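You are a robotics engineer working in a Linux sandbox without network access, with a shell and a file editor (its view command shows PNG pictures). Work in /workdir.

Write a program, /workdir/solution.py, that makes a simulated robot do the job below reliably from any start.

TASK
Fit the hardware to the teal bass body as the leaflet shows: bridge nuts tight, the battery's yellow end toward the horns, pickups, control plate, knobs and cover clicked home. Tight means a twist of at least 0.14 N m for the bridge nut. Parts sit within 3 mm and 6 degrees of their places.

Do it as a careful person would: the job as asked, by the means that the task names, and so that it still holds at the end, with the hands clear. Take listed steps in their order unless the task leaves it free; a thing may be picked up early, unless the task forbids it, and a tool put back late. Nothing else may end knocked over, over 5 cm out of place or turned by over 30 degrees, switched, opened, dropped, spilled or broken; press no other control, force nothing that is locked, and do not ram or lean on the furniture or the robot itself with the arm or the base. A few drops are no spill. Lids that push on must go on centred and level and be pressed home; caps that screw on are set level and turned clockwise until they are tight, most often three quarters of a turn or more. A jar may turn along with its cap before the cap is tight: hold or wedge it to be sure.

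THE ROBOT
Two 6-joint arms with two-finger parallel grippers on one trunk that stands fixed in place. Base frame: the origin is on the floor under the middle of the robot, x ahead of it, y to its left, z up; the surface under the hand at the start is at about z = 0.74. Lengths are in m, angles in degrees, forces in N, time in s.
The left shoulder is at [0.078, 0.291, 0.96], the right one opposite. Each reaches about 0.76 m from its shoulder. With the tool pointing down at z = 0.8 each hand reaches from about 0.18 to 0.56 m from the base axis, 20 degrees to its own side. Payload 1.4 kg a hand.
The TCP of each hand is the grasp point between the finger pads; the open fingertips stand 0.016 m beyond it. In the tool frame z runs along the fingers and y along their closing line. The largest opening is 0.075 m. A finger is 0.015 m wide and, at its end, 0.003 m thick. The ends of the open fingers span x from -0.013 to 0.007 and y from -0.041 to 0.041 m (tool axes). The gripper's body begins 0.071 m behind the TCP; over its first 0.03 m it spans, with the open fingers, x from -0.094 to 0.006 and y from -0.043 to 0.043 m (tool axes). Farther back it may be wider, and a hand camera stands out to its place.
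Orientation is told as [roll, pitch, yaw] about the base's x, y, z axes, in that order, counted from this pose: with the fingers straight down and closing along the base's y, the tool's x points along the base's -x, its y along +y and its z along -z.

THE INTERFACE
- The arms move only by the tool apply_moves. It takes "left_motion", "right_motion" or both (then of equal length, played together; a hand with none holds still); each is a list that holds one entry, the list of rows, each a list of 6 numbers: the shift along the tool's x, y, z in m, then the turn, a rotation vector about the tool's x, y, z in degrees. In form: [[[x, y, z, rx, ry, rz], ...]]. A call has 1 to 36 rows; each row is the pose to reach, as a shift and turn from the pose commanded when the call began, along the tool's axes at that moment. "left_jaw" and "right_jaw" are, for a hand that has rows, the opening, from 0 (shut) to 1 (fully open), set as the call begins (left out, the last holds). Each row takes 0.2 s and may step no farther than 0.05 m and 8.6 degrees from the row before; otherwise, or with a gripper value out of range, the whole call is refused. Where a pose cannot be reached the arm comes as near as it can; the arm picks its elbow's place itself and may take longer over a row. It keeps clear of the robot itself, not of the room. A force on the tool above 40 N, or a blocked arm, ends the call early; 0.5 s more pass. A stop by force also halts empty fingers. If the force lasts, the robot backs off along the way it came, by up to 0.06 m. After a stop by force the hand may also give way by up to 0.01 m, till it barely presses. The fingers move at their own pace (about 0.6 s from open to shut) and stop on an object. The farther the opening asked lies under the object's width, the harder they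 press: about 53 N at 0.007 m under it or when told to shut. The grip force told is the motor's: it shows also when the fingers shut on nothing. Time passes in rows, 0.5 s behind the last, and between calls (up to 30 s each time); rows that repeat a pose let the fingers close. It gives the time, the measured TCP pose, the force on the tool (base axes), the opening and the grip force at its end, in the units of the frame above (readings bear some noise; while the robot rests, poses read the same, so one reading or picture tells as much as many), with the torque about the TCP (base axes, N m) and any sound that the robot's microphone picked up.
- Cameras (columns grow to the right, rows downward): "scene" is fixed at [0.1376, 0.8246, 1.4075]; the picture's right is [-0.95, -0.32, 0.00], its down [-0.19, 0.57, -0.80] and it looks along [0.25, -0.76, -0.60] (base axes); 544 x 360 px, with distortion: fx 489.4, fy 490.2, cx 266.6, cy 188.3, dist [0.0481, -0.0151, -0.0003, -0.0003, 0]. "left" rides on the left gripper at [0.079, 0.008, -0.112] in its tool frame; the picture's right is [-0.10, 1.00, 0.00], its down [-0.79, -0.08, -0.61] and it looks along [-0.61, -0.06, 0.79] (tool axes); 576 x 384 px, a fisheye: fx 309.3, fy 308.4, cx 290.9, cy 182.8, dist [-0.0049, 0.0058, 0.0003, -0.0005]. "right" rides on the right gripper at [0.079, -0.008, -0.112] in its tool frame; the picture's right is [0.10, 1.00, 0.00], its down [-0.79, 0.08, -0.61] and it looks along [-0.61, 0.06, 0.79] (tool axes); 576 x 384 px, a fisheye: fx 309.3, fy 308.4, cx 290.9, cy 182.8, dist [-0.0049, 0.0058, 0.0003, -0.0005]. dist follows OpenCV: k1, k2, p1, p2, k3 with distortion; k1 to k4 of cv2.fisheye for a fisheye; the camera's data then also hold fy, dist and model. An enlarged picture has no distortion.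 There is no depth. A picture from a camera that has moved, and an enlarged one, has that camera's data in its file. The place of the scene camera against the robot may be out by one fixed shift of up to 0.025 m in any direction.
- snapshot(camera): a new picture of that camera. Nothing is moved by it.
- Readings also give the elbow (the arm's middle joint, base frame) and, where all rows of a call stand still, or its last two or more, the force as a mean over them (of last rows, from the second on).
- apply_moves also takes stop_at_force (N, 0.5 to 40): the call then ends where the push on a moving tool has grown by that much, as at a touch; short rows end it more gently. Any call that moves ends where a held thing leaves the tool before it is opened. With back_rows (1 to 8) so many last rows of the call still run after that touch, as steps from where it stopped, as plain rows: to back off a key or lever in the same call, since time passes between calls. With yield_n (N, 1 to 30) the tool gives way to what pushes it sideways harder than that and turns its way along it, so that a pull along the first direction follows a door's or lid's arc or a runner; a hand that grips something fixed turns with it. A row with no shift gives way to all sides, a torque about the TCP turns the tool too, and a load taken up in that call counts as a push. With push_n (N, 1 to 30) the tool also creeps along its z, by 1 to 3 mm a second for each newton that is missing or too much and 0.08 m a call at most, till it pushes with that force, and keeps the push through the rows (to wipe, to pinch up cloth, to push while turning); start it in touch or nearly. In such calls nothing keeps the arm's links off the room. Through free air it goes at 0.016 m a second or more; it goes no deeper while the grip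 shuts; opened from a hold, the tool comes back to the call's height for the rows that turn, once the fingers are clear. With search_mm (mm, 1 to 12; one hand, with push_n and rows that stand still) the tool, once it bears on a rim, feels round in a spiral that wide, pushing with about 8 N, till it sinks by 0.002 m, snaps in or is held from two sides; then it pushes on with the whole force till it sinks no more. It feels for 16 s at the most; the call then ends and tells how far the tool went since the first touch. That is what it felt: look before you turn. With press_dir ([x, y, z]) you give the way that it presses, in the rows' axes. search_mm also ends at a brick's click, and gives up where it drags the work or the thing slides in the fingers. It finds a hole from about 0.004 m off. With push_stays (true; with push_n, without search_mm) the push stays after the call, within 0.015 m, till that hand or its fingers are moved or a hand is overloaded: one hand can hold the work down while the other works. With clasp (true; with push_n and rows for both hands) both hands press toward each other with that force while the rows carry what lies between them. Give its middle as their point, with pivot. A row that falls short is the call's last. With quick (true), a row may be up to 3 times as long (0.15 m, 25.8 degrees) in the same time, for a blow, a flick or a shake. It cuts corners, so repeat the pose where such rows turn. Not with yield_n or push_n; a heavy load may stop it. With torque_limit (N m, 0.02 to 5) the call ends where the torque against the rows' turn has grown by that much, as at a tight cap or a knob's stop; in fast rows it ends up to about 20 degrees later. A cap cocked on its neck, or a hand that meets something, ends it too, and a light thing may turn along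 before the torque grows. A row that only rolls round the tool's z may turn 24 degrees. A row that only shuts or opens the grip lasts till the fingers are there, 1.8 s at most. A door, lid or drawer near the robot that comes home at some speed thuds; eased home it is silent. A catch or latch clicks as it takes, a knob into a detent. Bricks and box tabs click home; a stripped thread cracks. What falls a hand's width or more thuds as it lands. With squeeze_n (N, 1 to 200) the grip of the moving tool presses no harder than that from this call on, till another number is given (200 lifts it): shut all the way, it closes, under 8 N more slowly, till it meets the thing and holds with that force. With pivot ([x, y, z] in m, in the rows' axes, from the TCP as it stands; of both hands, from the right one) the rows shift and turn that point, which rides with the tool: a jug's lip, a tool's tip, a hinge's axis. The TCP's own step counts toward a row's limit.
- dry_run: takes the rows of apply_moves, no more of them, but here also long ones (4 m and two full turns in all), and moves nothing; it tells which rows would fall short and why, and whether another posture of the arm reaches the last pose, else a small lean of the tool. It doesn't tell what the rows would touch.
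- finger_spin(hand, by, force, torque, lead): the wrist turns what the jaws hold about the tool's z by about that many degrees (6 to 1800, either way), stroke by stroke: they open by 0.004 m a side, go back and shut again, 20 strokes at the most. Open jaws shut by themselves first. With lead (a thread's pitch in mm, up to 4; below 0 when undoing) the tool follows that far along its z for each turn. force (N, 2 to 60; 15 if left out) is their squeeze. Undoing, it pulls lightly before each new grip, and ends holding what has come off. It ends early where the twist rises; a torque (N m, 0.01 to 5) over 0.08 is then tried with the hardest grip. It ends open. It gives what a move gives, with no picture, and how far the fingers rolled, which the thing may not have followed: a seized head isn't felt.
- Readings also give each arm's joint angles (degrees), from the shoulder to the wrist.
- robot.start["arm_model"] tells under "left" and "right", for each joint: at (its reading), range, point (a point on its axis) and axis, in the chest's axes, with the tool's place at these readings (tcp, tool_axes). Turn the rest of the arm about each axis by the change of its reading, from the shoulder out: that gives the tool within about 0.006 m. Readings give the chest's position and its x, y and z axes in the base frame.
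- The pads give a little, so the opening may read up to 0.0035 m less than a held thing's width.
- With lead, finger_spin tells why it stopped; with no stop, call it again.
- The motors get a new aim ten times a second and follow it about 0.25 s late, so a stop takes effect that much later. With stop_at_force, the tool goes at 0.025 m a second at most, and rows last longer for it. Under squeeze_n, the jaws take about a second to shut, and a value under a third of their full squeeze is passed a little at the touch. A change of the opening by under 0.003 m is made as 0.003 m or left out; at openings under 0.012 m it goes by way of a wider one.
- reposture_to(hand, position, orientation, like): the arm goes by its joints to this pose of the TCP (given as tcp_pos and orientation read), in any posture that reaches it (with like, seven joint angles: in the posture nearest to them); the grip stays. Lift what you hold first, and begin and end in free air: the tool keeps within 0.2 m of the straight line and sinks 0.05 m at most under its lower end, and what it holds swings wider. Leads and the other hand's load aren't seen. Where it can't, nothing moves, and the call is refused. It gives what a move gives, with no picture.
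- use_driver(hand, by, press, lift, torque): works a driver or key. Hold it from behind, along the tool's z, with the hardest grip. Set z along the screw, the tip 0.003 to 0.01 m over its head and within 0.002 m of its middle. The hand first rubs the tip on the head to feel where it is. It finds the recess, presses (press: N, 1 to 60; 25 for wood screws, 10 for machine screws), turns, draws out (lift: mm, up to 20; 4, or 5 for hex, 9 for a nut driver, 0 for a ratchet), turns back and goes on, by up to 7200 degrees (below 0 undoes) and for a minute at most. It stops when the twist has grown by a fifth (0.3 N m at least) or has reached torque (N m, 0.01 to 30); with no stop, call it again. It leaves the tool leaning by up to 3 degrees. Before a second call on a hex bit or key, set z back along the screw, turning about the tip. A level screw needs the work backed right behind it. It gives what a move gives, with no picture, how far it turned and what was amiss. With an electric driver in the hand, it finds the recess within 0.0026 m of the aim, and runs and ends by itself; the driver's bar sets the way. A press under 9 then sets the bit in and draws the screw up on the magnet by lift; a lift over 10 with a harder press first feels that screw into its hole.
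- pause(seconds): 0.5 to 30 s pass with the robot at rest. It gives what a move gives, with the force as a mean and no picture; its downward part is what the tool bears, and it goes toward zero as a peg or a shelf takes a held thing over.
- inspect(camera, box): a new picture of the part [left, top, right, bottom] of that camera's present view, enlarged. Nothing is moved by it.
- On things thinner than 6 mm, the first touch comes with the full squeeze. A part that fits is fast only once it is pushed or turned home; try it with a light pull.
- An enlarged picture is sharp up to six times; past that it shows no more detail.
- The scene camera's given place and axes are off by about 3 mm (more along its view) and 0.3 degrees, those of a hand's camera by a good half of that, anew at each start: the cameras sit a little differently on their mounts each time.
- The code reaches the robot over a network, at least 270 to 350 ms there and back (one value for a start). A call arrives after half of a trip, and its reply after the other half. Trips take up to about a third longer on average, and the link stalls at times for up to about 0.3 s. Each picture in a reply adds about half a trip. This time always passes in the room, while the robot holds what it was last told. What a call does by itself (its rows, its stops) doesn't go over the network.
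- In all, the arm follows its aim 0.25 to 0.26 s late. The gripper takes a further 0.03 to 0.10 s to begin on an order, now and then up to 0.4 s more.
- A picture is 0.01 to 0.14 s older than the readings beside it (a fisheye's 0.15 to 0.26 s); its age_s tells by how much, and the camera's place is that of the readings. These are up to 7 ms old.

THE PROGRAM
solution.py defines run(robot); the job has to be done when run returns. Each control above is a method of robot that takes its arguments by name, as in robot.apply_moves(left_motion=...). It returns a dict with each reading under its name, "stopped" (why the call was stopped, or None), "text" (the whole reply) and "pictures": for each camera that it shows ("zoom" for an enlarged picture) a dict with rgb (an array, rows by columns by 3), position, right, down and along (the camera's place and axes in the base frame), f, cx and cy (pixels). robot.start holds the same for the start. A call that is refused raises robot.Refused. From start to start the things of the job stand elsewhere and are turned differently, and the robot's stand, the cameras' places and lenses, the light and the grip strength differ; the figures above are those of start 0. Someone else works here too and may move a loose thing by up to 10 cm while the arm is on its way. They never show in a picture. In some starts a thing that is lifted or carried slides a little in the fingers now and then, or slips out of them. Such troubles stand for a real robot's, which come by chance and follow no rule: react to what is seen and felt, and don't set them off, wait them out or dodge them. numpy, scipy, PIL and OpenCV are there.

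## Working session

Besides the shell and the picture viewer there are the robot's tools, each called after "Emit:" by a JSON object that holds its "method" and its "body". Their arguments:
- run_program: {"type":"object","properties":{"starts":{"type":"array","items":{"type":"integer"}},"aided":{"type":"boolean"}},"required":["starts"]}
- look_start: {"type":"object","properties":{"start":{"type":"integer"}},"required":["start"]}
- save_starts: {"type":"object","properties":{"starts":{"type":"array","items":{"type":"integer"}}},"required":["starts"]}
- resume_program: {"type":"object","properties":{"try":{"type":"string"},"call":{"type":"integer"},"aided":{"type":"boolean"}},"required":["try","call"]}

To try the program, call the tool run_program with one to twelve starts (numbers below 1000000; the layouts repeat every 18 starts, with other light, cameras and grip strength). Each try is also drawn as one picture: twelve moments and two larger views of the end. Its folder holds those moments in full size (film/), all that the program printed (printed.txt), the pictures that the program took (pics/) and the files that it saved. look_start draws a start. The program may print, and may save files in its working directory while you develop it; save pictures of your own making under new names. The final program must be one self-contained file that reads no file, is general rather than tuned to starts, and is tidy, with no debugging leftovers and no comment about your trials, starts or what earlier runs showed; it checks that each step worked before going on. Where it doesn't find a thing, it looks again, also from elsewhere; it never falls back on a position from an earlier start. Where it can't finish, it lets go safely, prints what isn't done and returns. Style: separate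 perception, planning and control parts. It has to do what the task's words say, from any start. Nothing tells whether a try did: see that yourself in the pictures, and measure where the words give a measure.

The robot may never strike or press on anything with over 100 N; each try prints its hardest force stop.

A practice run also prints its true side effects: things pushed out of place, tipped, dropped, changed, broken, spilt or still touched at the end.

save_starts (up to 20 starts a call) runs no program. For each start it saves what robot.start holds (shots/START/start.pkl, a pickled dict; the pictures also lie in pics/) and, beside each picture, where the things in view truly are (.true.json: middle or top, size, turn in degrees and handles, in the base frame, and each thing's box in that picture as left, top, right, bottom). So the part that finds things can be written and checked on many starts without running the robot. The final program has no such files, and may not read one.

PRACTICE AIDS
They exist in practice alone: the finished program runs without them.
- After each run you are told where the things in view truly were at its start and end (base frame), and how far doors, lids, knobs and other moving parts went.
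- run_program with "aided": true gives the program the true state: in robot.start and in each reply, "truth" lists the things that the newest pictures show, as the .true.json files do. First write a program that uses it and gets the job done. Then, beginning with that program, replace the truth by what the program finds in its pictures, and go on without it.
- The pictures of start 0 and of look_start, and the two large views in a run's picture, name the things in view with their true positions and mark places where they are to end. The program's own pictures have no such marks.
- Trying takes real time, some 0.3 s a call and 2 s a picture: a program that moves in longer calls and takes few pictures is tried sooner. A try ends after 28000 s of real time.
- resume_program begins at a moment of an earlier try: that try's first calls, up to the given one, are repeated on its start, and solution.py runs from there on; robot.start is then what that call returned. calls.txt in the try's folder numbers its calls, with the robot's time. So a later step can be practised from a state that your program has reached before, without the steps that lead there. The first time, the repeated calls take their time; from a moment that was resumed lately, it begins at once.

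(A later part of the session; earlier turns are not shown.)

```bash
cd /workdir; cat src/70_control.py; cat dev/d_log.py dev/d_run.py dev/d_base.py
```

```text
# ======================================================================================
# Control: one arm with its hand and camera
# ======================================================================================

class Link:
    """The robot, its latest readings and the snaps that it has heard."""

    def __init__(self, robot):
        self.robot, self.readings, self.snaps = robot, robot.start, 0

    def call(self, control, **arguments):
        try:
            reply = getattr(self.robot, control)(**arguments)
        except self.robot.Refused as refusal:
            raise Trouble(f"{control} was refused: {refusal}") from None
        if "left_tcp_pos" in reply:
            self.readings = reply
        self.snaps += any(line.startswith("heard") and ("snap" in line or "click" in line)
                          for line in reply["text"].splitlines())
        return reply


class Arm:
    """Moves are given as true poses or angles. The soft joints trail their command by a lead."""

    PLAY = np.array([0.18, 0.42, 0.12, 0.2, 0.28, 0.18])

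    def __init__(self, link, hand):
        self.link, self.hand = link, hand
        self.kinematics = Kinematics(link.robot.start, hand)
        self.mount, self.white = np.eye(4), np.ones(3)
        self.lead = np.zeros(6)
        self.load = self.lens = None
        self.first = link.robot.start["pictures"][hand]
        self.set_mount(np.eye(4))

    def reading(self, name):
        return np.array(self.link.readings[f"{self.hand}_{name}"], float)

    @property
    def read(self):
        pose = shift(self.reading("tcp_pos"))
        pose[:3, :3] = Rotation.from_euler("xyz", self.reading("orientation"), True).as_matrix()
        return pose @ DOWN

    @property
    def joints(self):
        q, told = self.kinematics.ideal.solve(self.read), np.delete(self.reading("joint angles"), 2)
        return q if np.abs(q - told).max() < 1 else told

    @property
    def angles(self):
        q = self.joints
        return q + self.kinematics.error(q)

    @property
    def tool(self):
        return self.kinematics.forward(self.angles)

    @property
    def opening(self):
        return float(self.reading("width"))

    def set_mount(self, mount):
        """Take over how the camera truly sits, against the place that is told for it."""
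        start, self.link.readings = self.link.readings, self.link.robot.start
        self.mount = mount
        self.lens = self.view(self.first)
        self.lens.pose = self.lens.local
        self.link.readings = start

    def view(self, picture):
        view = View(picture)
        view.hand, view.read, view.white = self.hand, self.read, self.white
        view.local = self.mount @ inverse(view.read) @ view.pose
        view.pose = self.tool @ view.local
        view.blockers = [(shape, inverse(view.local) @ pose)
                         for shape, pose in hand_solids(self.opening)]
        return view

    def snapshot(self):
        return self.view(self.link.call("snapshot", camera=self.hand)["pictures"][self.hand])

    def enlarge(self, points, border=0.0):
        """An enlarged picture of these points and so much around them."""
        tool = self.tool
        local = apply(inverse(tool), points)
        pixels = self.lens.project(local)
        low, high, size = pixels.min(0), pixels.max(0), self.lens.size
        half = 0.55 * (high - low).max() + border * self.lens.scale(local.mean(0))
        half = int(np.clip(half, size[0] / 12, size[1] / 2 - 2))
        x, y = np.clip((low + high) / 2, half, size - half - 1).astype(int).tolist()
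        reply = self.link.call("inspect", camera=self.hand,
                               box=[x - half, y - half, x + half, y + half])
        return self.view(reply["pictures"]["zoom"])

    def send(self, rows, rehearse=False, **options):
        motion = {f"{self.hand}_motion": [np.round(rows, 6).tolist()]}
        if rehearse and "fall short" in self.link.call("dry_run", **motion)["text"]:
            raise Trouble(f"the {self.hand} arm would fall short")
        return self.link.call("apply_moves", **motion, **options)

    def set_jaw(self, opening, rows=2, squeeze=200):
        jaw = {f"{self.hand}_jaw": float(np.clip(opening / OPEN, 0, 1))}
        self.send(np.zeros((rows, 6)), squeeze_n=squeeze, **jaw)

    def commands(self, way):
        """Joint commands for a sequence of true angles, each leading by the joints' friction."""
        reads = np.vstack([self.joints, self.kinematics.reading(np.asarray(way))])
        if not np.isfinite(reads).all():
            raise Trouble("a pose is out of reach")
        leads = [np.clip(self.lead, -self.PLAY, self.PLAY)]
        for step in np.diff(reads, axis=0):
            edge = np.sign(step) * self.PLAY
            leads.append(edge + (leads[-1] - edge) * np.exp(-np.abs(step) / 0.2))
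        return np.vstack([reads[0] + self.lead, (reads + leads)[1:]])

    def follow(self, way, stride=0.04, sweep=7.5, settle=2, bearing=False, **options):
        """Pass through a close sequence of true angles, in rows of at most that size.

        Unless the tool is bearing on something, what it falls short is put down to the arm's sag,
        and a stop is trouble.
        """
        commands, forward = self.commands(way), self.kinematics.ideal.forward
        poses = forward(commands)
        cost = [max(d / stride, a / sweep, 1e-9) for d, a in map(gap, poses, poses[1:])]
        run = np.r_[0, np.cumsum(cost)]
        marks = np.linspace(0, run[-1], 1 + int(np.ceil(run[-1])))[1:]
        origin, poses = poses[0], list(forward(np.stack(
            [np.interp(marks, run, column) for column in commands.T], -1)))
        while True:
            count = next((k for k, pose in enumerate(poses)
                          if k >= 36 - settle or gap(origin, pose)[1] > 150), len(poses))
            rows = [twist(inverse(origin) @ pose) for pose in poses[:count]]
            origin, poses = poses[count - 1], poses[count:]
            reply = self.send(rows + rows[-1:] * (0 if poses else settle), **options)
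            if reply["stopped"] or not poses:
                break
        self.lead = (commands[-1] - self.joints) * (not reply["stopped"])
        if not bearing or "out of reach" in reply["text"]:
            self.lead = np.clip(self.lead, -self.PLAY, self.PLAY)
        if reply["stopped"] and not bearing:
            raise Trouble(f"the {self.hand} arm was stopped: {reply['stopped']}")
        return reply

    def glide(self, *targets, stride=0.015, **options):
        """Move the tool straight from one of these poses to the next."""
        poses = []
        for start, target in zip((self.tool,) + targets, targets):
            move = twist(inverse(start) @ target)
            count = 2 + int(max(np.linalg.norm(move[:3]) / 0.01, np.linalg.norm(move[3:]) / 3))
            poses += [start @ untwist(share * move) for share in np.linspace(0, 1, count)[1:]]
        return self.follow(self.kinematics.solve(np.array(poses)), stride, **options)

    def settle_at(self, target, within=0.0007, tries=5):
        """Correct the pose until the readings tell that the tool is there."""
        for count in range(tries):
            tool = self.tool
            miss = (target - tool)[:3, 3] * [1, 1, 0.5]
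            if np.linalg.norm(miss) < within and gap(tool, target)[1] < 0.8:
                break
            share = 1.0 if count == 0 else 0.8
            self.glide(tool @ untwist(share * twist(inverse(tool) @ target)))

    def bear_down(self, tool, point, force):
        """Keep this pose and press straight down at a point, by leading each soft joint."""
        return self.follow(self.kinematics.pressing(tool[None], point[None], force), 0.008, 2.5, 3,
                           bearing=True, rehearse=force > 5)

    def relax(self):
        """Stop pressing, and stay where the tool is."""
        self.glide(self.tool, stride=0.012, bearing=True)

    def rise(self, height):
        self.glide(hovering(self.tool, height))

    def is_clear(self, terrain, margin):
        return arm_fits(terrain, self.kinematics, self.angles[None], self.opening, margin,
                        self.load, -9)[0]

    def descend(self, tool):
        """Come straight down to a pose, step by step, as long as nothing holds the hand up."""
        height = max((self.tool - tool)[2, 3], MM)
        for left in np.linspace(height, 0, 2 + int(height / 0.028))[1:]:
            self.glide(hovering(tool, left), stride=0.006, bearing=True)
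            if gap(self.tool, hovering(tool, left))[0] > 0.007:
                raise Trouble(f"the {self.hand} hand is held up on its way down")
        if gap(self.tool, tool)[0] > 0.0015:
            self.glide(tool, stride=0.006, bearing=True)

    def back_off(self, terrain, margin=0.015):
        """Draw the hand up until it is so far from the terrain."""
        for _ in range(4):
            if self.is_clear(terrain, margin):
                break
            tools = np.array([hovering(self.tool, 0.025), self.tool @ shift(0, 0, -0.025),
                              shift(0.018, 0, 0.018) @ self.tool])
            q = self.kinematics.solve(tools)
            worth = (np.minimum(self.kinematics.slack(q), 2.5)
                     + allowed(self.kinematics, np.nan_to_num(q), self.opening))
            with suppress(Trouble):
                self.glide(tools[worth.argmax()])

    def go(self, terrain, goal, opening=None, margin=0.012):
        """Travel to these true angles, clear of the terrain."""
        if not np.isfinite(goal).all():
            raise Trouble("a pose is out of reach")
        self.back_off(terrain, 0.006)
        if opening is not None and abs(opening - self.opening) > 0.003:
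            self.set_jaw(opening)
        for room in (margin, margin / 3):
            way = plan_route(terrain, self.kinematics, self.angles, goal, self.opening, self.load,
                             room)
            if way:
                self.follow(np.vstack([between(a, b) for a, b in zip(way, way[1:])]))
                return
        raise Trouble(f"no clear way for the {self.hand} arm")


T0=time.time();ME={}
def tt(): return '[%d|%d]'%(ME['b'].link.robot.n,time.time()-T0)
def wrap(cls,name,after=None,before=None):
    f=getattr(cls,name) if not isinstance(cls,dict) else cls[name]
    def g(*a,**k):
        x=before(*a,**k) if before else None
        r=f(*a,**k)
        if after: after(r,x,*a,**k)
        return r
    cls.__setitem__(name,g) if isinstance(cls,dict) else setattr(cls,name,g)
LAST={}
wrap(Arm,'enlarge',lambda r,x,*a,**k:LAST.update(view=r))
wrap(globals(),'fit_shape',lambda r,x,shape,*a,**k:isinstance(shape,Shape) and LAST.update({shape:r}))
def p3(v,n=1): return '('+' '.join('%.*f'%(n,x) for x in v)+')'
def desc(p): return '%s %s T%d s%.2f'%(p.kind.name,p3(p.centre*1e3,0),angle(p.pose[:3,2],Z),p.support)
def pit(t): return int(round(np.degrees(np.arcsin(t[2,0]))))
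wrap(Link,'call',lambda r,x,s,c,**k:(r.get('stopped') or 'heard' in r['text'] or 'short' in r['text']) and print('   !',tt(),(r.get('stopped') or '')[:70],[l[:170] for l in r['text'].split('\n') if l.startswith('heard') or 'short' in l]))
def a_exam(r,x,b,blob,*a):
    new=[p for p in b.loose if p not in x];pic('ex',LAST['view'],[(p.kind.shape,p.pose) for p in new])
    print('  exam',blob.sort,p3(blob.point*1e3,0),int(blob.length*1e3),[desc(p) for p in new])
    ME['exams']=ME.get('exams',0)+1
wrap(Bench,'examine',a_exam,lambda b,*a:list(b.loose))
def a_rec(r,x,*a): LAST['found']=r
wrap(globals(),'recognise',a_rec)
def a_study(r,x,b,part):
    f=LAST['found'];print('  study',tt(),desc(part),'n',len(f.views),'sup %.2f col %.2f sure %.1f'%(f.support,f.colour,min(f.sureness,9)))
    pic('study',f.views[-1],[(part.kind.shape,f.poses[-1])])
wrap(Bench,'study',a_study)
wrap(Fitter,'plan',lambda c,x,*a:c and print('  plan DRAG',tt(),c.hand,'r%.1f'%c.risk,p3(c.move*1e3),pit(c.pick),int(heading(c.pick[:3,0]))) if isinstance(c,Drag) else c and print('  plan',tt(),c.hand,'ROUGH'*c.rough,'c%.1f r%.1f w%.0f o%.0f %d>%d'%(c.cost,c.risk,c.width*1e3,c.opening*1e3,pit(c.pick),pit(c.place)),'' if c.rest is None else 'rest '+p3(c.rest[:3,3]*1e3,0)))
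def a_sight(r,x,f,arm,part):
    print('  sight',p3((apply(r,part.kind.middle)-part.centre)*1e3),'%.1f deg'%part.kind.turn_between(r,part.pose),'sup %.2f'%LAST[part.kind.shape].support);pic('sight',LAST['view'],[(part.kind.shape,r)])
wrap(Fitter,'sight',a_sight)
def a_refit(r,x,h,view,play,*a):
    LAST['refit']='held %s %.2f'%(p3(mm6(h.grip@inverse(x))),r.support)
    if play>.35: print('  '+LAST['refit'],'w%.1f'%(h.arm.opening*1e3));pic('held',view,[(h.kind.shape,r.pose)])
wrap(Hold,'refit',a_refit,lambda h,*a:h.grip)
def a_whole(r,x,view,body,*a):
    LAST['whole']=r;d=(r.pose-body)[:3,3]*1e3
    if np.linalg.norm(d)>3.5 or r.support<.45: print('   body moved',p3(d),'%.2f'%r.support)
wrap(globals(),'fit_assembly',a_whole)
def a_aim(r,x,f,n):
    seat,v=r;h=f.hold;k=h.kind;d=mm6(h.pose@inverse(seat));d[:3]=(h.pose-seat)[:3,3]*1e3-[0,0,k.entry]
    print('   aim off',p3(d),LAST['refit'],'seat',p3((seat-f.bench.body@k.seat(n))[:3,3]*1e3),'%.2f'%LAST['whole'].support,'%.2f'%LAST[k.host.shape if k.host else BODY].support)
    pic('aim',v,[(BODY,LAST['whole' if k.host else BODY].pose),(k.shape,h.pose)]+([(k.host.shape,LAST[k.host.shape].pose)] if k.host else []))
wrap(Fitter,'aim',a_aim)
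wrap(Arm,'bear_down',lambda r,x,arm,tool,point,force:force!=4.5 and print('   bear',force,p3((arm.tool-tool)[:3,3]*1e3),'%.1f deg'%gap(arm.tool,tool)[1],'F',p3(arm.reading('force'),0)))
def a_meas(r,x,f,view,part):
    tr=[t for t in f.bench.link.robot.truth or [] if TRUE_NAMES.get(t['name']) is part.kind and np.linalg.norm(np.array(t['centre'])-part.centre)<.015]
    print('  measure',tt(),'NOT THERE' if r is None else '%.1f'%(r*1e3),'col %.2f'%LAST['col'],[(t['centre'],t['tilt']) for t in tr]);pic('meas',LAST['view'],[(part.kind.shape,shift(0,0,r or 0)@LAST['seat'])],[(BODY_BLOCK,f.bench.body,0)])
wrap(globals(),'colour_match',lambda r,*a:LAST.update(col=r))
wrap(Fitter,'see_fitted',a_meas);wrap(Fitter,'see_seat',lambda r,*a:LAST.update(seat=r))
wrap(Fitter,'wring',lambda r,x,f,arm,part,before,t:print('   wring',tt(),'%.2f before %.2f turned %.0f'%(r,before,gap(x,arm.tool)[1])),lambda f,arm,*a:arm.tool)
import traceback,resource
VERBOSE=False
real_run=run
def a_fit(r,x,f,k,n):
    if x is not f.bench.seated(k,n): checkpoint(f.bench,k.name)
wrap(Fitter,'fit',a_fit,lambda f,k,n:print('==',k.name,n) or (getattr(f.bench.seated(k,n),'home',0) and f.bench.seated(k,n)))
def b_rec(f):
    print('  TROUBLE',tt(),sys.exc_info()[1]);'view' in LAST and pic('trouble',LAST['view'],[])
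wrap(Fitter,'recover',None,b_rec)
wrap(globals(),'calibrate',lambda r,*a:LAST.update(misses=r[1]))
def a_find(r,x,b,pts,*a):
    print('find',len(pts),'missing',{k.name:int(b.missing(k)) for k in LEAFLET_ORDER if b.missing(k)},'exams',ME.get('exams'),tt(),[desc(p) for p in b.loose if p not in x or VERBOSE])
    if not a: checkpoint(b,'inventory')
wrap(Bench,'find_parts',a_find,lambda b,*a:list(b.loose))
wrap(Bench,'set_up',lambda r,x,b:(print('misses',p3(LAST['misses'])),checkpoint(b,'set_up')))
def run(robot):
    b,x=restore(robot);job=Job(Dev(robot)) if b is None else Job.__new__(Job)
    if b is not None:
        job.bench=b;job.fitter=Fitter(b)
        for p in b.fitted: p.home=p.home or p.fast
        for k,v in vars(Bench(b.link.robot)).items(): vars(b).setdefault(k,v)
        job.prepare=lambda:b.loose or b.fitted or b.find_parts(b.floor())
    ME['b']=job.bench;globals()['Job']=lambda robot:job
    out=sys.stdout;sys.stdout=open('log.txt','w',buffering=1)
    try: real_run(robot)
    except Exception: traceback.print_exc(file=sys.stdout);traceback.print_exc(limit=-2,file=out)
    sys.stdout=out
    lines=open('log.txt').read().split('\n')
    print('\n'.join(l[:150] for l in lines if l.startswith(('  TROUBLE','Stopped','Not done','All hard'))))
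    print('hops',sum(l.startswith('   aim') for l in lines)-2*len(job.bench.fitted),tt(),'cpu %.0f mem %d'%(time.process_time(),resource.getrusage(0).ru_maxrss/1e3))
import pickle,time,sys,os,glob,json
np.set_printoptions(suppress=True,precision=2,linewidth=190)
KINDS={k.name:k for k in LEAFLET_ORDER}
TRUE_NAMES={'bass bridge':BRIDGE,'string saddle':SADDLE,'bass battery':BATTERY,'wide pickup':WIDE_PICKUP,'slim pickup':SLIM_PICKUP,'bridge nut':NUT,'control plate':PLATE,'dome knob':KNOB,'battery cover':COVER}
def mm6(p): return twist(p)*[1e3,1e3,1e3,1,1,1]
class Dev:
    """robot wrapper that counts calls"""
    def __init__(s,robot,start=None,n=0): s._r=robot;s.start=start or robot.start;s.Refused=robot.Refused;s.n=n;s.truth=None
    def __getattr__(s,name):
        def f(**k):
            s.n+=1;r=getattr(s._r,name)(**k)
            if r.get('truth'): s.truth=r['truth']
            return r
        return f
def skey(r): return '%.1f_%s'%(r['time'],'_'.join('%d'%round(1e4*x) for x in list(r['left_tcp_pos'])+list(r['right_tcp_pos'])))
class P(pickle.Pickler):
    def persistent_id(s,o):
        if isinstance(o,Kind): return ('kind',o.name)
        if isinstance(o,Dev): return ('robot',)
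        if isinstance(o,Terrain): return ('none',)
        if isinstance(o,Shape):
            for n,x in dict(globals(),**{'F%d'%i:f for i,f in FINGERS.items()}).items():
                if x is o: return ('shape',n)
        if isinstance(o,type) and o.__name__ in globals() and globals()[o.__name__] is o: return ('shape',o.__name__)
class U(pickle.Unpickler):
    def persistent_load(s,p):
        if p[0]=='kind': return KINDS[p[1]]
        if p[0]=='robot': return s.robot
        if p[0]=='shape': return dict(globals(),**{'F%d'%i:f for i,f in FINGERS.items()})[p[1]]
def checkpoint(b,label,extra=None):
    r=b.link.robot;b.link.call('pause',seconds=.5)
    with open('/workdir/dev/states/%s.pkl'%skey(b.link.readings),'wb') as f:
        pickle.dump((r.start,r.n),f);P(f).dump((b,extra))
    print('CHECKPOINT',label,'call',r.n,'t',b.link.readings['time'])
def restore(robot):
    key=np.array(skey(robot.start).split('_'),float)
    if key[0]<1: return None,None
    fs=sorted(glob.glob('/workdir/dev/states/*.pkl'),key=os.path.getmtime)[::-1]
    d=[np.abs(np.array(os.path.basename(f)[:-4].split('_'),float)-key).sum() for f in fs];p=fs[int(np.argmin(d))];print('restore',skey(robot.start),p,min(d))
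    with open(p,'rb') as f:
        start,n=pickle.load(f);u=U(f);u.robot=Dev(robot,start,n);b,extra=u.load()
    b.link.readings=robot.start;vars(b).setdefault("brink",b.mat[0,3]-.198);b.settle(b.body,b.mat);return b,extra
def layout_truth(start):
    best=None
    for s in range(18):
        d={}
        for c in ['scene','left','right']:
            for t in json.load(open(f'/workdir/shots/{s}/pics/000_{c}.true.json'))['things']: d[(t['name'],tuple(t['centre']))]=t
        tr=start['truth'];tr=tr['things'] if isinstance(tr,dict) else tr
        n=sum((t['name'],tuple(t['centre'])) in d for t in tr)
        if best is None or n>best[0]: best=(n,list(d.values()))
    return best[1]
def truth_parts(b,things):
    t=[t for t in things if t['name']=='bass body'][0]
    fix=b.body@shift(-.0016,-.0029,-.0095)@inverse(shift(*t['centre'][:2],.7825)@turn(Z,t['yaw']));out=[]
    for t in things:
        if t['name'] in TRUE_NAMES:
            k=TRUE_NAMES[t['name']];out.append(Part(k,fix@shift(t['centre'])@turn(Z,t['yaw'])@turn(X,t['tilt'])@shift(-k.middle)))
    return out
def pic(name,v,items,blockers=()):
    im=(255*(v.rgb/255)**.8).astype(np.uint8).copy();cols=[(255,0,255),(0,255,0),(255,60,0),(0,160,255)]
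    for k,(shape,pose) in enumerate(items):
        Q=apply(pose,shape.edges(apply(inverse(pose),v.eye)).points);Q=Q[v.shows(Q,0,blockers)]
        for p in v.project(Q): cv2.circle(im,(int(p[0]*16),int(p[1]*16)),14,cols[k%4],-1,cv2.LINE_AA,4)
    pic.n=getattr(pic,'n',0)+1
    pickle.dump(({k:x for k,x in vars(v).items() if k not in('cache','blockers')},[p for _,p in v.blockers],[p for _,p in items]),open('v_%03d_%s.pkl'%(pic.n,name),'wb'))
    cv2.putText(im,name,(3,20),0,.7,(255,255,0),2);cv2.imwrite('o_%03d_%s.png'%(pic.n,name),im[...,::-1])
def brief(r):
    t=r['text'];keep=[l for l in t.split('\n') if not any(l.startswith(x) for x in('left','right','chest','time','truth'))]
    return ' / '.join(keep)[:300]
```

```bash
cd /workdir; cat src/64_grasps.py
```

```text
# ======================================================================================
# Planning: grasps, and the way of a part to its seat
# ======================================================================================

PAD = MM * np.array([(x, 0, z) for z in np.arange(14, -11, -1.3)
                     for x in np.arange(6.5, -6.9 - 0.715 * (15 - z), -1.3)])
HOVER, WIDE, NARROW, RELEASE = 0.035, 0.011, 0.006, 0.005
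OUT_OF_BOUNDS = 20


@dataclass
class Grasps:
    """Poses of the tool in a part's frame, the widths that they hold and how poorly."""
    tool: np.ndarray
    width: np.ndarray
    cost: np.ndarray


@cache
def grasps_of(kind):
    rows = []
    for line, width, points in kind.grips:
        asides = (0, -4, 4) if kind.size < 0.04 else (0,)
        for side, point, bite, aside in product((1, -1), points, (0.5, 3.5, 7, 12), asides):
            start = np.roll(line, 1)
            tools = (frame(np.cross(side * line, start), side * line, start, np.array(point) * MM)
                     @ turn(Y, np.arange(0, 360, 7.5)) @ shift(aside * MM, 0, bite * MM - TIP))
            touch = kind.shape.depth(finger_points(tools, PAD, (width - 1.4) * MM)) > 0
            touch = touch.reshape(len(tools), 2, -1)
            count = touch.sum(2)
            middle = touch @ PAD / np.maximum(count, 1)[..., None]
            spread = np.sqrt((touch * ((PAD - middle[:, :, None]) ** 2).sum(-1)).sum(2)
                             / np.maximum(count, 1)).min(1)
            weight = apply(inverse(tools), kind.middle[None])[:, 0]
            lever = np.linalg.norm((weight - middle.mean(1))[:, ::2], axis=1)
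            hand = np.concatenate([apply(tools, HAND_BLOCK)] + [
                finger_points(tools, np.vstack([FINGER_END, FINGER_ROOT]), (width + more) * MM)
                for more in (1, 9)], 1)
            clear = kind.shape.depth(hand).max(1) < -0.3 * MM
            depth = TIP - np.where(touch, PAD[:, 2], TIP).min(2).max(1)
            cost = ((2.5 * MM + 0.08 * lever) / np.maximum(spread, 1e-5)
                    + 4 * MM / np.maximum(depth, 1e-5))
            for k in np.flatnonzero(clear & (count.min(1) >= 8) & (cost < 3.5)):
                rows.append((tools[k], width * MM, cost[k]))
    return Grasps(*(np.array(column) for column in zip(*rows)))


def upward(tools):
    """The direction along which the fingers can come and go without sweeping sideways.

    It is the steepest one, but for a slant that leads out from under the platform's edge.
    """
    slant = np.clip(0.7 - np.abs(tools[..., 0, 3:] - PLATFORM_FRONT) / 0.05, 0, 0.4)
    line, way = tools[..., :3, 1], Z + slant * X
    return unit(way - line * (line * way).sum(-1, keepdims=True))


def hovering(tools, height=HOVER):
    return shift(upward(tools) * height) @ tools


def lean_costs(tools):
    lean = angle(tools[..., :3, 2], -Z)
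    return (lean / 55) ** 2 + np.maximum(lean - 60, 0) / 8


def stance_costs(terrain, arm, tools, opening):
    """How awkward it is to come down to each pose; infinite if it can't be done.

    Without an arm, only the hand is judged.
    """
    shape, opening = tools.shape[:-2], np.broadcast_to(opening, tools.shape[:-2]).ravel()
    tools = tools.reshape(-1, 4, 4)
    costs = lean_costs(tools) + 3 * np.abs(tools[:, 2, 1])
    fits = (np.abs(tools[:, 2, 1]) < 0.55) & (tools[:, 2, 2] < 0.1)
    for height, margin in ((0, 0), (HOVER, 0.004)):
        poses, keep = hovering(tools[fits], height), np.flatnonzero(fits)
        if arm is None:
            fits[keep] = hand_fits(terrain, poses, opening[keep], margin)
        else:
            q = arm.solve(poses)
            costs[keep] += 2 / np.maximum(arm.slack(q), 1)
            fits[keep] = arm_fits(terrain, arm, q, opening[keep], margin) & (arm.slack(q) > 3)
    costs[fits] += 0.8 * ~hand_fits(terrain, tools[fits], opening[fits], 0.002)
    likeness = sum((np.linalg.norm((tools - pose)[:, :3, 3], axis=1) < 0.03)
                   * np.exp(-2 * ((tools - pose)[:, :3, :3] ** 2).sum((1, 2)))
                   for pose in terrain.shunned)
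    return np.where(fits, costs + 3 * np.minimum(likeness, 3), np.inf).reshape(shape)


def approach(terrain, arm, tool, opening, load=None, least=HOVER):
    """The angles at the lowest pose over this one to which the hand can safely travel."""
    q = arm.solve(np.array([hovering(tool, least + more) for more in np.arange(0, 0.05, 0.008)]))
    fits = [arm_fits(terrain, arm, q, opening, margin, load) for margin in (0.008, 0.004)]
    return q[np.argmax(np.sum(fits, 0))]


def cheapest(costs, tools):
    """The least cost along the first axis, and the tool's pose that goes with it."""
    best, index = costs.argmin(0), np.arange(costs.shape[1])
    return costs[best, index], tools[best, index]


def best_stances(terrain, arm, kind, pose, spare):
    """For each grasp of a part in this pose or a twin of it, the least cost and the tool's pose."""
    grasps = grasps_of(kind)
    tools = pose @ kind.twins[:, None] @ grasps.tool
    return cheapest(stance_costs(terrain, arm, tools, grasps.width + spare), tools)


class Rest:
    """A part lying on one of its faces on open ground at the origin, and each grasp's costs there.

    It can be set down somewhat tipped about the closing line, as long as it falls onto that face.
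    """

    def __init__(self, kind, up):
        grasps, hull = grasps_of(kind), kind.shape.hull - kind.middle
        self.pose = lay_down(kind, swing(up, Z), np.zeros(3))
        ground = Terrain.flat(0)
        self.take_cost, self.take = best_stances(ground, None, kind, self.pose, WIDE)

        def heights(attitudes):
            return -(attitudes[..., 2, :3] @ hull.T).min(-1)

        tips = np.arange(1, 46.0)
        rising = np.diff(heights(turn(np.array([X, -X, Y, -Y])[:, None], tips) @ self.pose)) > 0
        self.unsteadiness = 0.0 if kind.round else 12 / (1 + np.cumprod(rising, 1).sum(1).min())
        tools = self.pose @ kind.twins[:, None] @ grasps.tool
        poses = self.pose @ kind.twins[(10 * np.abs(tools[..., 2, 1]) + tools[..., 2, 2]).argmin(0)]
        lines, costs, tools = (poses @ grasps.tool)[:, :3, 1], [], []
        for tip in (0, -4, 4, -8, 8, -15, 15):
            far, farther = (heights(turn(lines, share * tip) @ poses) for share in (2, 2.2))
            tipped = spin(turn(lines, tip) @ poses)
            tools.append(shift(0, 0, heights(tipped)) @ tipped @ shift(-kind.middle) @ grasps.tool)
            cost = stance_costs(ground, None, tools[-1], grasps.width + WIDE) + abs(tip) / 10
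            costs.append(np.where(farther >= far, cost + self.unsteadiness, np.inf))
        self.put_cost, self.put = cheapest(np.array(costs), np.array(tools))


@cache
def rests_of(kind):
    return [Rest(kind, up) for up in kind.faces]


def resting_places(terrain, kind, pose, count=4):
    """Frames in which the part, posed so, lies well supported and clear of everything.

    For each heading there are some on either side of the mat and some on the body, spread out,
    with much room about them and in easy reach.
    """
    skin = apply(pose, np.vstack([kind.shape.hull, kind.shape.skin]))
    feet = skin[skin[:, 2] < 0.001] * 1.1 + 0.003 * unit(skin[skin[:, 2] < 0.001])
    places = []
    for height, sides in ((MAT_TOP, (1, -1)), (BODY_TOP, (0,))):
        room = terrain.level_room(height)[::6, ::6]
        spots, room = Terrain.GRID.points(height)[::6, ::6][room > 0.016], room[room > 0.016]
        worth = np.minimum(room, 0.06) - 0.15 * np.hypot(spots[:, 0] - 0.38, 0.4 * spots[:, 1])
        for tries in shift(spots) @ turns(24)[:, None]:
            fits = (terrain.height(apply(tries, skin[::3]), 0.01) < height + 0.001).all(1)
            fits[fits] = (terrain.height(apply(tries[fits], feet)) > height - 0.001).all(1)
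            for side in sides:
                left = fits & (side * spots[:, 1] >= 0)
                for _ in range(count):
                    if left.any():
                        best = np.flatnonzero(left)[worth[left].argmax()]
                        left &= np.linalg.norm(spots - spots[best], axis=1) > 0.06
                        places.append(tries[best])
    return np.array(places).reshape(-1, 4, 4)


@dataclass
class Carry:
    """Take a part with the tool at one pose and bring it to another, where it then lies so.

    The risk is that of the taking. A rough carry only pinches the part, whatever its faces.
    """
    cost: float
    risk: float
    hand: str
    grasp: np.ndarray
    width: float
    opening: float
    pick: np.ndarray
    place: np.ndarray
    rest: np.ndarray = None
    rough: bool = False


def flattened(kind, pose):
    """The rotation that would put a part onto the face that it is nearest to lying on."""
    ups = (pose @ kind.twins)[:, :3, :3] @ np.transpose(kind.faces)
    return swing(max(np.swapaxes(ups, 1, 2).reshape(-1, 3), key=lambda up: up[2]), Z)


def pick_stances(terrain, arm, part):
    """For each grasp of a part as it lies: the least cost, the tool's pose and the opening."""
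    grasps = grasps_of(part.kind)
    openings = np.minimum(grasps.width + [[WIDE], [NARROW]], OPEN)
    costs, tools = map(np.array, zip(*(
        best_stances(terrain, arm, part.kind, part.pose, opening - grasps.width)
        for opening in openings)))
    costs = costs + grasps.cost + [[0], [1]]
    return *cheapest(costs, tools), cheapest(costs, openings)[1]


def seat_stances(terrain, arm, kind, seat):
    """For each grasp, the cost of putting the part into its seat, and the tool's pose when home."""
    raised = shift(0, 0, kind.let_go * MM)
    costs, tools = best_stances(terrain, arm, kind, raised @ seat, RELEASE)
    tools, fits = inverse(raised) @ tools, np.isfinite(costs)
    costs[fits] += 0.4 * ~hand_fits(terrain, tools[fits], grasps_of(kind).width[fits] + RELEASE)
    if kind.clicks:
        points = np.tile(apply(seat, kind.middle), (fits.sum(), 1))
        costs[fits] += 0.4 * ~can_press(arm, tools[fits], points)
    slant = angle(apply(tools, CAMERA_STALK[:1])[:, 0] - seat[:3, 3], Z)
    costs += (np.maximum(slant - 42, 0) / 12) ** 2 + (grasps_of(kind).width > 0.055)
    return 1.5 * costs, tools


def plan_carry(terrain, arms, part, seat, extra=3.0, choice=24):
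    """The first carry on the part's best way to its seat; each further one costs so much extra.

    Where no grasp serves both ends, the part is set down in between, to be taken anew.
    """
    kind, grasps, hands = part.kind, grasps_of(part.kind), list(arms)
    seat_cost, seat_tool = map(np.array, zip(*(seat_stances(terrain, arms[hand], kind, seat)
                                               for hand in hands)))
    pick_cost, pick_tool, opening = map(np.array, zip(*(
        pick_stances(terrain, arms[hand], part) for hand in hands)))

    def carry(cost, h, g, place, rest=None):
        return Carry(cost, pick_cost[h, g], hands[h], grasps.tool[g], grasps.width[g],
                     opening[h, g], pick_tool[h, g], place, rest)

    def shortlist(costs):
        order = np.argsort(costs, axis=1)[:, :choice]
        return [(h, row[np.isfinite(costs[h, row])]) for h, row in enumerate(order)]

    if not np.isfinite(pick_cost.min() + seat_cost.min()):
        return None
    h, g = np.unravel_index((pick_cost + seat_cost).argmin(), pick_cost.shape)
    best = carry((pick_cost + seat_cost)[h, g], h, g, seat_tool[h, g])
    if best.cost <= pick_cost.min() + seat_cost.min() + extra + 1:
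        return best

    rests, onward = rests_of(kind), seat_cost
    for _ in range(3):
        for rest in rests:
            remaining = (rest.take_cost + grasps.cost + onward).min() + extra
            onward = np.minimum(onward, rest.put_cost + remaining + 2)
    for rest in rests:
        places = resting_places(terrain, kind, rest.pose)
        second = np.full(len(places), np.inf)
        for h, gs in shortlist(rest.take_cost + grasps.cost + onward):
            costs = stance_costs(terrain, arms[hands[h]], places[:, None] @ rest.take[gs],
                                 grasps.width[gs] + WIDE) + grasps.cost[gs] + onward[h, gs]
            second = np.minimum(second, costs.min(1, initial=np.inf) + extra)
        unmoved = (np.linalg.norm((places[:, :3, 3] - part.centre)[:, :2], axis=1) / 0.08
                   + kind.turn_between(places @ rest.pose, part.pose) / 60)
        second += 3 * np.exp(-unmoved ** 2)
        places, second = places[np.isfinite(second)], second[np.isfinite(second)]
        for h, gs in shortlist(pick_cost + rest.put_cost):
            tools = places[:, None] @ rest.put[gs]
            costs = (stance_costs(terrain, arms[hands[h]], tools, grasps.width[gs] + WIDE)
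                     + pick_cost[h, gs] + rest.put_cost[gs] - lean_costs(rest.put[gs])
                     + second[:, None])
            if costs.size and costs.min() < best.cost:
                n, k = np.unravel_index(costs.argmin(), costs.shape)
                best = carry(costs[n, k], h, gs[k], tools[n, k], places[n] @ rest.pose)
    return best if np.isfinite(best.cost) else None


def pinch_contacts(part, tools):
    """For pads that close on a part from each pose: the middle, the width and how poor the hold."""
    points = np.vstack([part.kind.shape.point, part.kind.shape.skin])
    local = (inverse(tools) @ part.pose).astype(np.float32)
    x, y, z = np.moveaxis(apply(local, points[::1 + len(points) // 500].astype(np.float32)), -1, 0)
    inside = np.minimum(np.minimum(0.015 - z, 0.007 - x), 0.81 * (x + 0.0176 - 0.715 * z))
    sides = [[np.where(inside > rim, side * y, -1).max(1) for side in (1, -1)]
             for rim in (0, -0.0025, 0.0025)]
    width, loose, tight = np.sum(sides, 1)
    touches = [(inside > 0) & (side * y > far[:, None] - 0.0012)
               for side, far in zip((1, -1), sides[0])]
    one, other = (np.stack([(touch * x).sum(1), (touch * z).sum(1)], -1)
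                  / np.maximum(touch.sum(1), 1)[:, None] for touch in touches)
    skew = np.linalg.norm(one - other, axis=1) / np.maximum(width, MM)
    weight = apply(local, part.kind.middle[None])[:, 0, ::2]
    cost = ((loose - tight) / 0.003 + (skew / 0.35) ** 2
            + np.linalg.norm((one + other) / 2 - weight, axis=1) / 0.008)
    return (sides[0][0] - sides[0][1]) / 2, width + MM, np.where(width > 0.008, cost, np.inf)


def lenient_costs(terrain, arm, tools, openings):
    """Stance costs that grow with how far a pose would have to go up and ahead to be feasible."""
    costs = np.full(len(tools), np.inf)
    for leeway in (0, 1.5, 3, 6, 12):
        left = np.isinf(costs)
        costs[left] = OUT_OF_BOUNDS * leeway + stance_costs(
            terrain, arm, shift(leeway * MM * (X + Z)) @ tools[left], openings[left])
    return costs


def pinches(terrain, hand, arm, part, rng):
    """Rough carries as far as the taking goes, found by trying at random; the best come first.

    A try is a yaw, roll and pitch, a shift aside and inward, and the room at each finger (mm).
    """
    low, high = np.array([(-999, -35, -60, -8, -8, 3, 3), (999, 35, 60, 14, 12, 10, 10)])
    tries = rng.uniform(low, high, (40000, 7))
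    tries[:, 1:3] *= rng.random((len(tries), 2)) ** 0.7
    around = terrain.plus([(part.kind.shape, part.pose)])
    for scatter in (1.0, 0.8, 0.6, 0.4, 0.0):
        yaw, roll, pitch, aside, bite = tries.T[:5]
        tools = (shift(part.centre) @ turn(Z, yaw) @ turn(X, roll) @ turn(Y, pitch) @ DOWN
                 @ shift(aside * MM, 0, bite * MM - TIP))
        keep = arm.slack(arm.solve(tools)) > 3
        tries, tools, room = tries[keep], tools[keep], tries[keep, 5:] * MM
        if not keep.any():
            return []
        middle, width, risks = map(np.concatenate, zip(*(
            pinch_contacts(part, batch) for batch in np.array_split(tools, 10))))
        tools, openings = tools @ shift(0, middle, 0), width + room.sum(1)
        picks = tools @ shift(0, (room[:, 0] - room[:, 1]) / 2, 0)
        risks = np.where((risks < 5) & (openings < OPEN), risks + 1 + 0.002 * (1 / room).sum(1),
                         np.inf)
        keep = np.isfinite(risks)
        risks[keep] += lenient_costs(around, arm, picks[keep], openings[keep])
        best = [k for k in np.argsort(risks)[:40] if np.isfinite(risks[k])]
        if not best:
            return []
        tries = np.repeat(tries[best], 4000 // len(best), 0)
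        tries = np.clip(tries + scatter * rng.normal(0, (8, 4, 5, 2, 1.5, 1.5, 1.5), tries.shape),
                        low, high)
    return [Carry(risks[k], risks[k], hand, inverse(part.pose) @ tools[k], width[k], openings[k],
                  picks[k], None, rough=True) for k in best[:10] if risks[k] < OUT_OF_BOUNDS]


def plan_pinch(terrain, arms, part, rng):
    """A rough carry that sets a part which lies awkwardly down in the open, as it lay."""
    kind = part.kind
    options = [carry for hand, arm in arms.items()
               for carry in pinches(terrain, hand, arm, part, rng)]
    lying = lay_down(kind, flattened(kind, part.pose) @ spin(part.pose), np.zeros(3))
    places = resting_places(terrain, kind, lying)
    foot = shift(*-part.centre[:2], -part.hull[:, 2].min()) @ part.pose
    for carry, drop in product(sorted(options, key=lambda carry: carry.risk), (0.001, 0.005, 0.01)):
        tools = places @ shift(0, 0, drop) @ foot @ carry.grasp
        costs = stance_costs(terrain, arms[carry.hand], tools, min(carry.width + WIDE, OPEN))
        if np.isfinite(costs).any():
            return replace(carry, place=tools[costs.argmin()], rest=places[costs.argmin()] @ lying)
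    return None


def fingertips_at(points):
    """Poses of the tool that set the closed fingers down on one of the points, and on which."""
    leans = (turns(24)[:, None] @ turn(Y, np.arange(-60, 46, 7.5)) @ DOWN).reshape(-1, 4, 4)
    corner = shift(0.007 * np.sign(leans[:, 2, 0].round(2)), 0, -TIP)
    tools = shift(points)[:, None] @ leans @ corner
    return tools.reshape(-1, 4, 4), np.repeat(points, len(leans), 0)


@dataclass
class Drag:
    """Press on a point of a part with the tool at this pose, and slide both by the move."""
    risk: float
    hand: str
    pick: np.ndarray
    point: np.ndarray
    move: np.ndarray
    opening: float = 0.024


def plan_drag(terrain, arms, part):
    """The best drag of a part over even ground to where it can be taken."""
    kind, best = part.kind, None
    tops = part.centre + 0.004 * np.array([0 * X, X, -X, Y, -Y])
    tops[:, 2] = Terrain.flat(0).plus([(kind.shape, part.pose)]).height(tops)
    tools, tops = fingertips_at(tops[tops[:, 2] > part.centre[2]])
    stances = {hand: stance_costs(terrain, arm, shift(0, 0, MM) @ tools, Drag.opening)
               + np.linalg.norm((tops - part.centre)[:, :2], axis=1) / 0.004
               for hand, arm in arms.items()}
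    skin, floor = apply(part.pose, kind.shape.skin), part.hull[:, 2].min()
    sunk = np.maximum(terrain.height(skin) - skin[:, 2], 0)
    for direction in turns(16)[:, :3, 0]:
        for length in np.arange(0.005, 0.121, 0.005):
            move = length * direction
            ring = part.centre + move + layers(circle(0.012, sides=8), 0)
            if ((terrain.height(skin + move) - skin[:, 2] > sunk.max() + 0.002).any()
                    or (terrain.height(ring) < floor - 0.003).any()):
                break
            if round(length / 0.005) not in (3, 6, 10, 16, 24):
                continue
            moved = Part(kind, lay_down(kind, flattened(kind, part.pose) @ spin(part.pose),
                                        np.r_[(part.centre + move)[:2], floor]))
            after = min(pick_stances(terrain, arm, moved)[0].min() for arm in arms.values())
            for hand, costs in stances.items():
                keep = np.flatnonzero(np.isfinite(costs) & np.isfinite(after))
                ways = shift(np.outer((0.33, 0.67, 1), move) + MM * Z)[:, None] @ tools[keep]
                risks = np.maximum(stance_costs(terrain, arms[hand], ways, 0.0).max(0), costs[keep])
                risks += after + 3 + length / 0.1
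                if len(keep) and risks.min() < (best.risk if best else np.inf):
                    k = keep[risks.argmin()]
                    best = Drag(risks.min(), hand, tools[k], tops[k], move)
    return best
```

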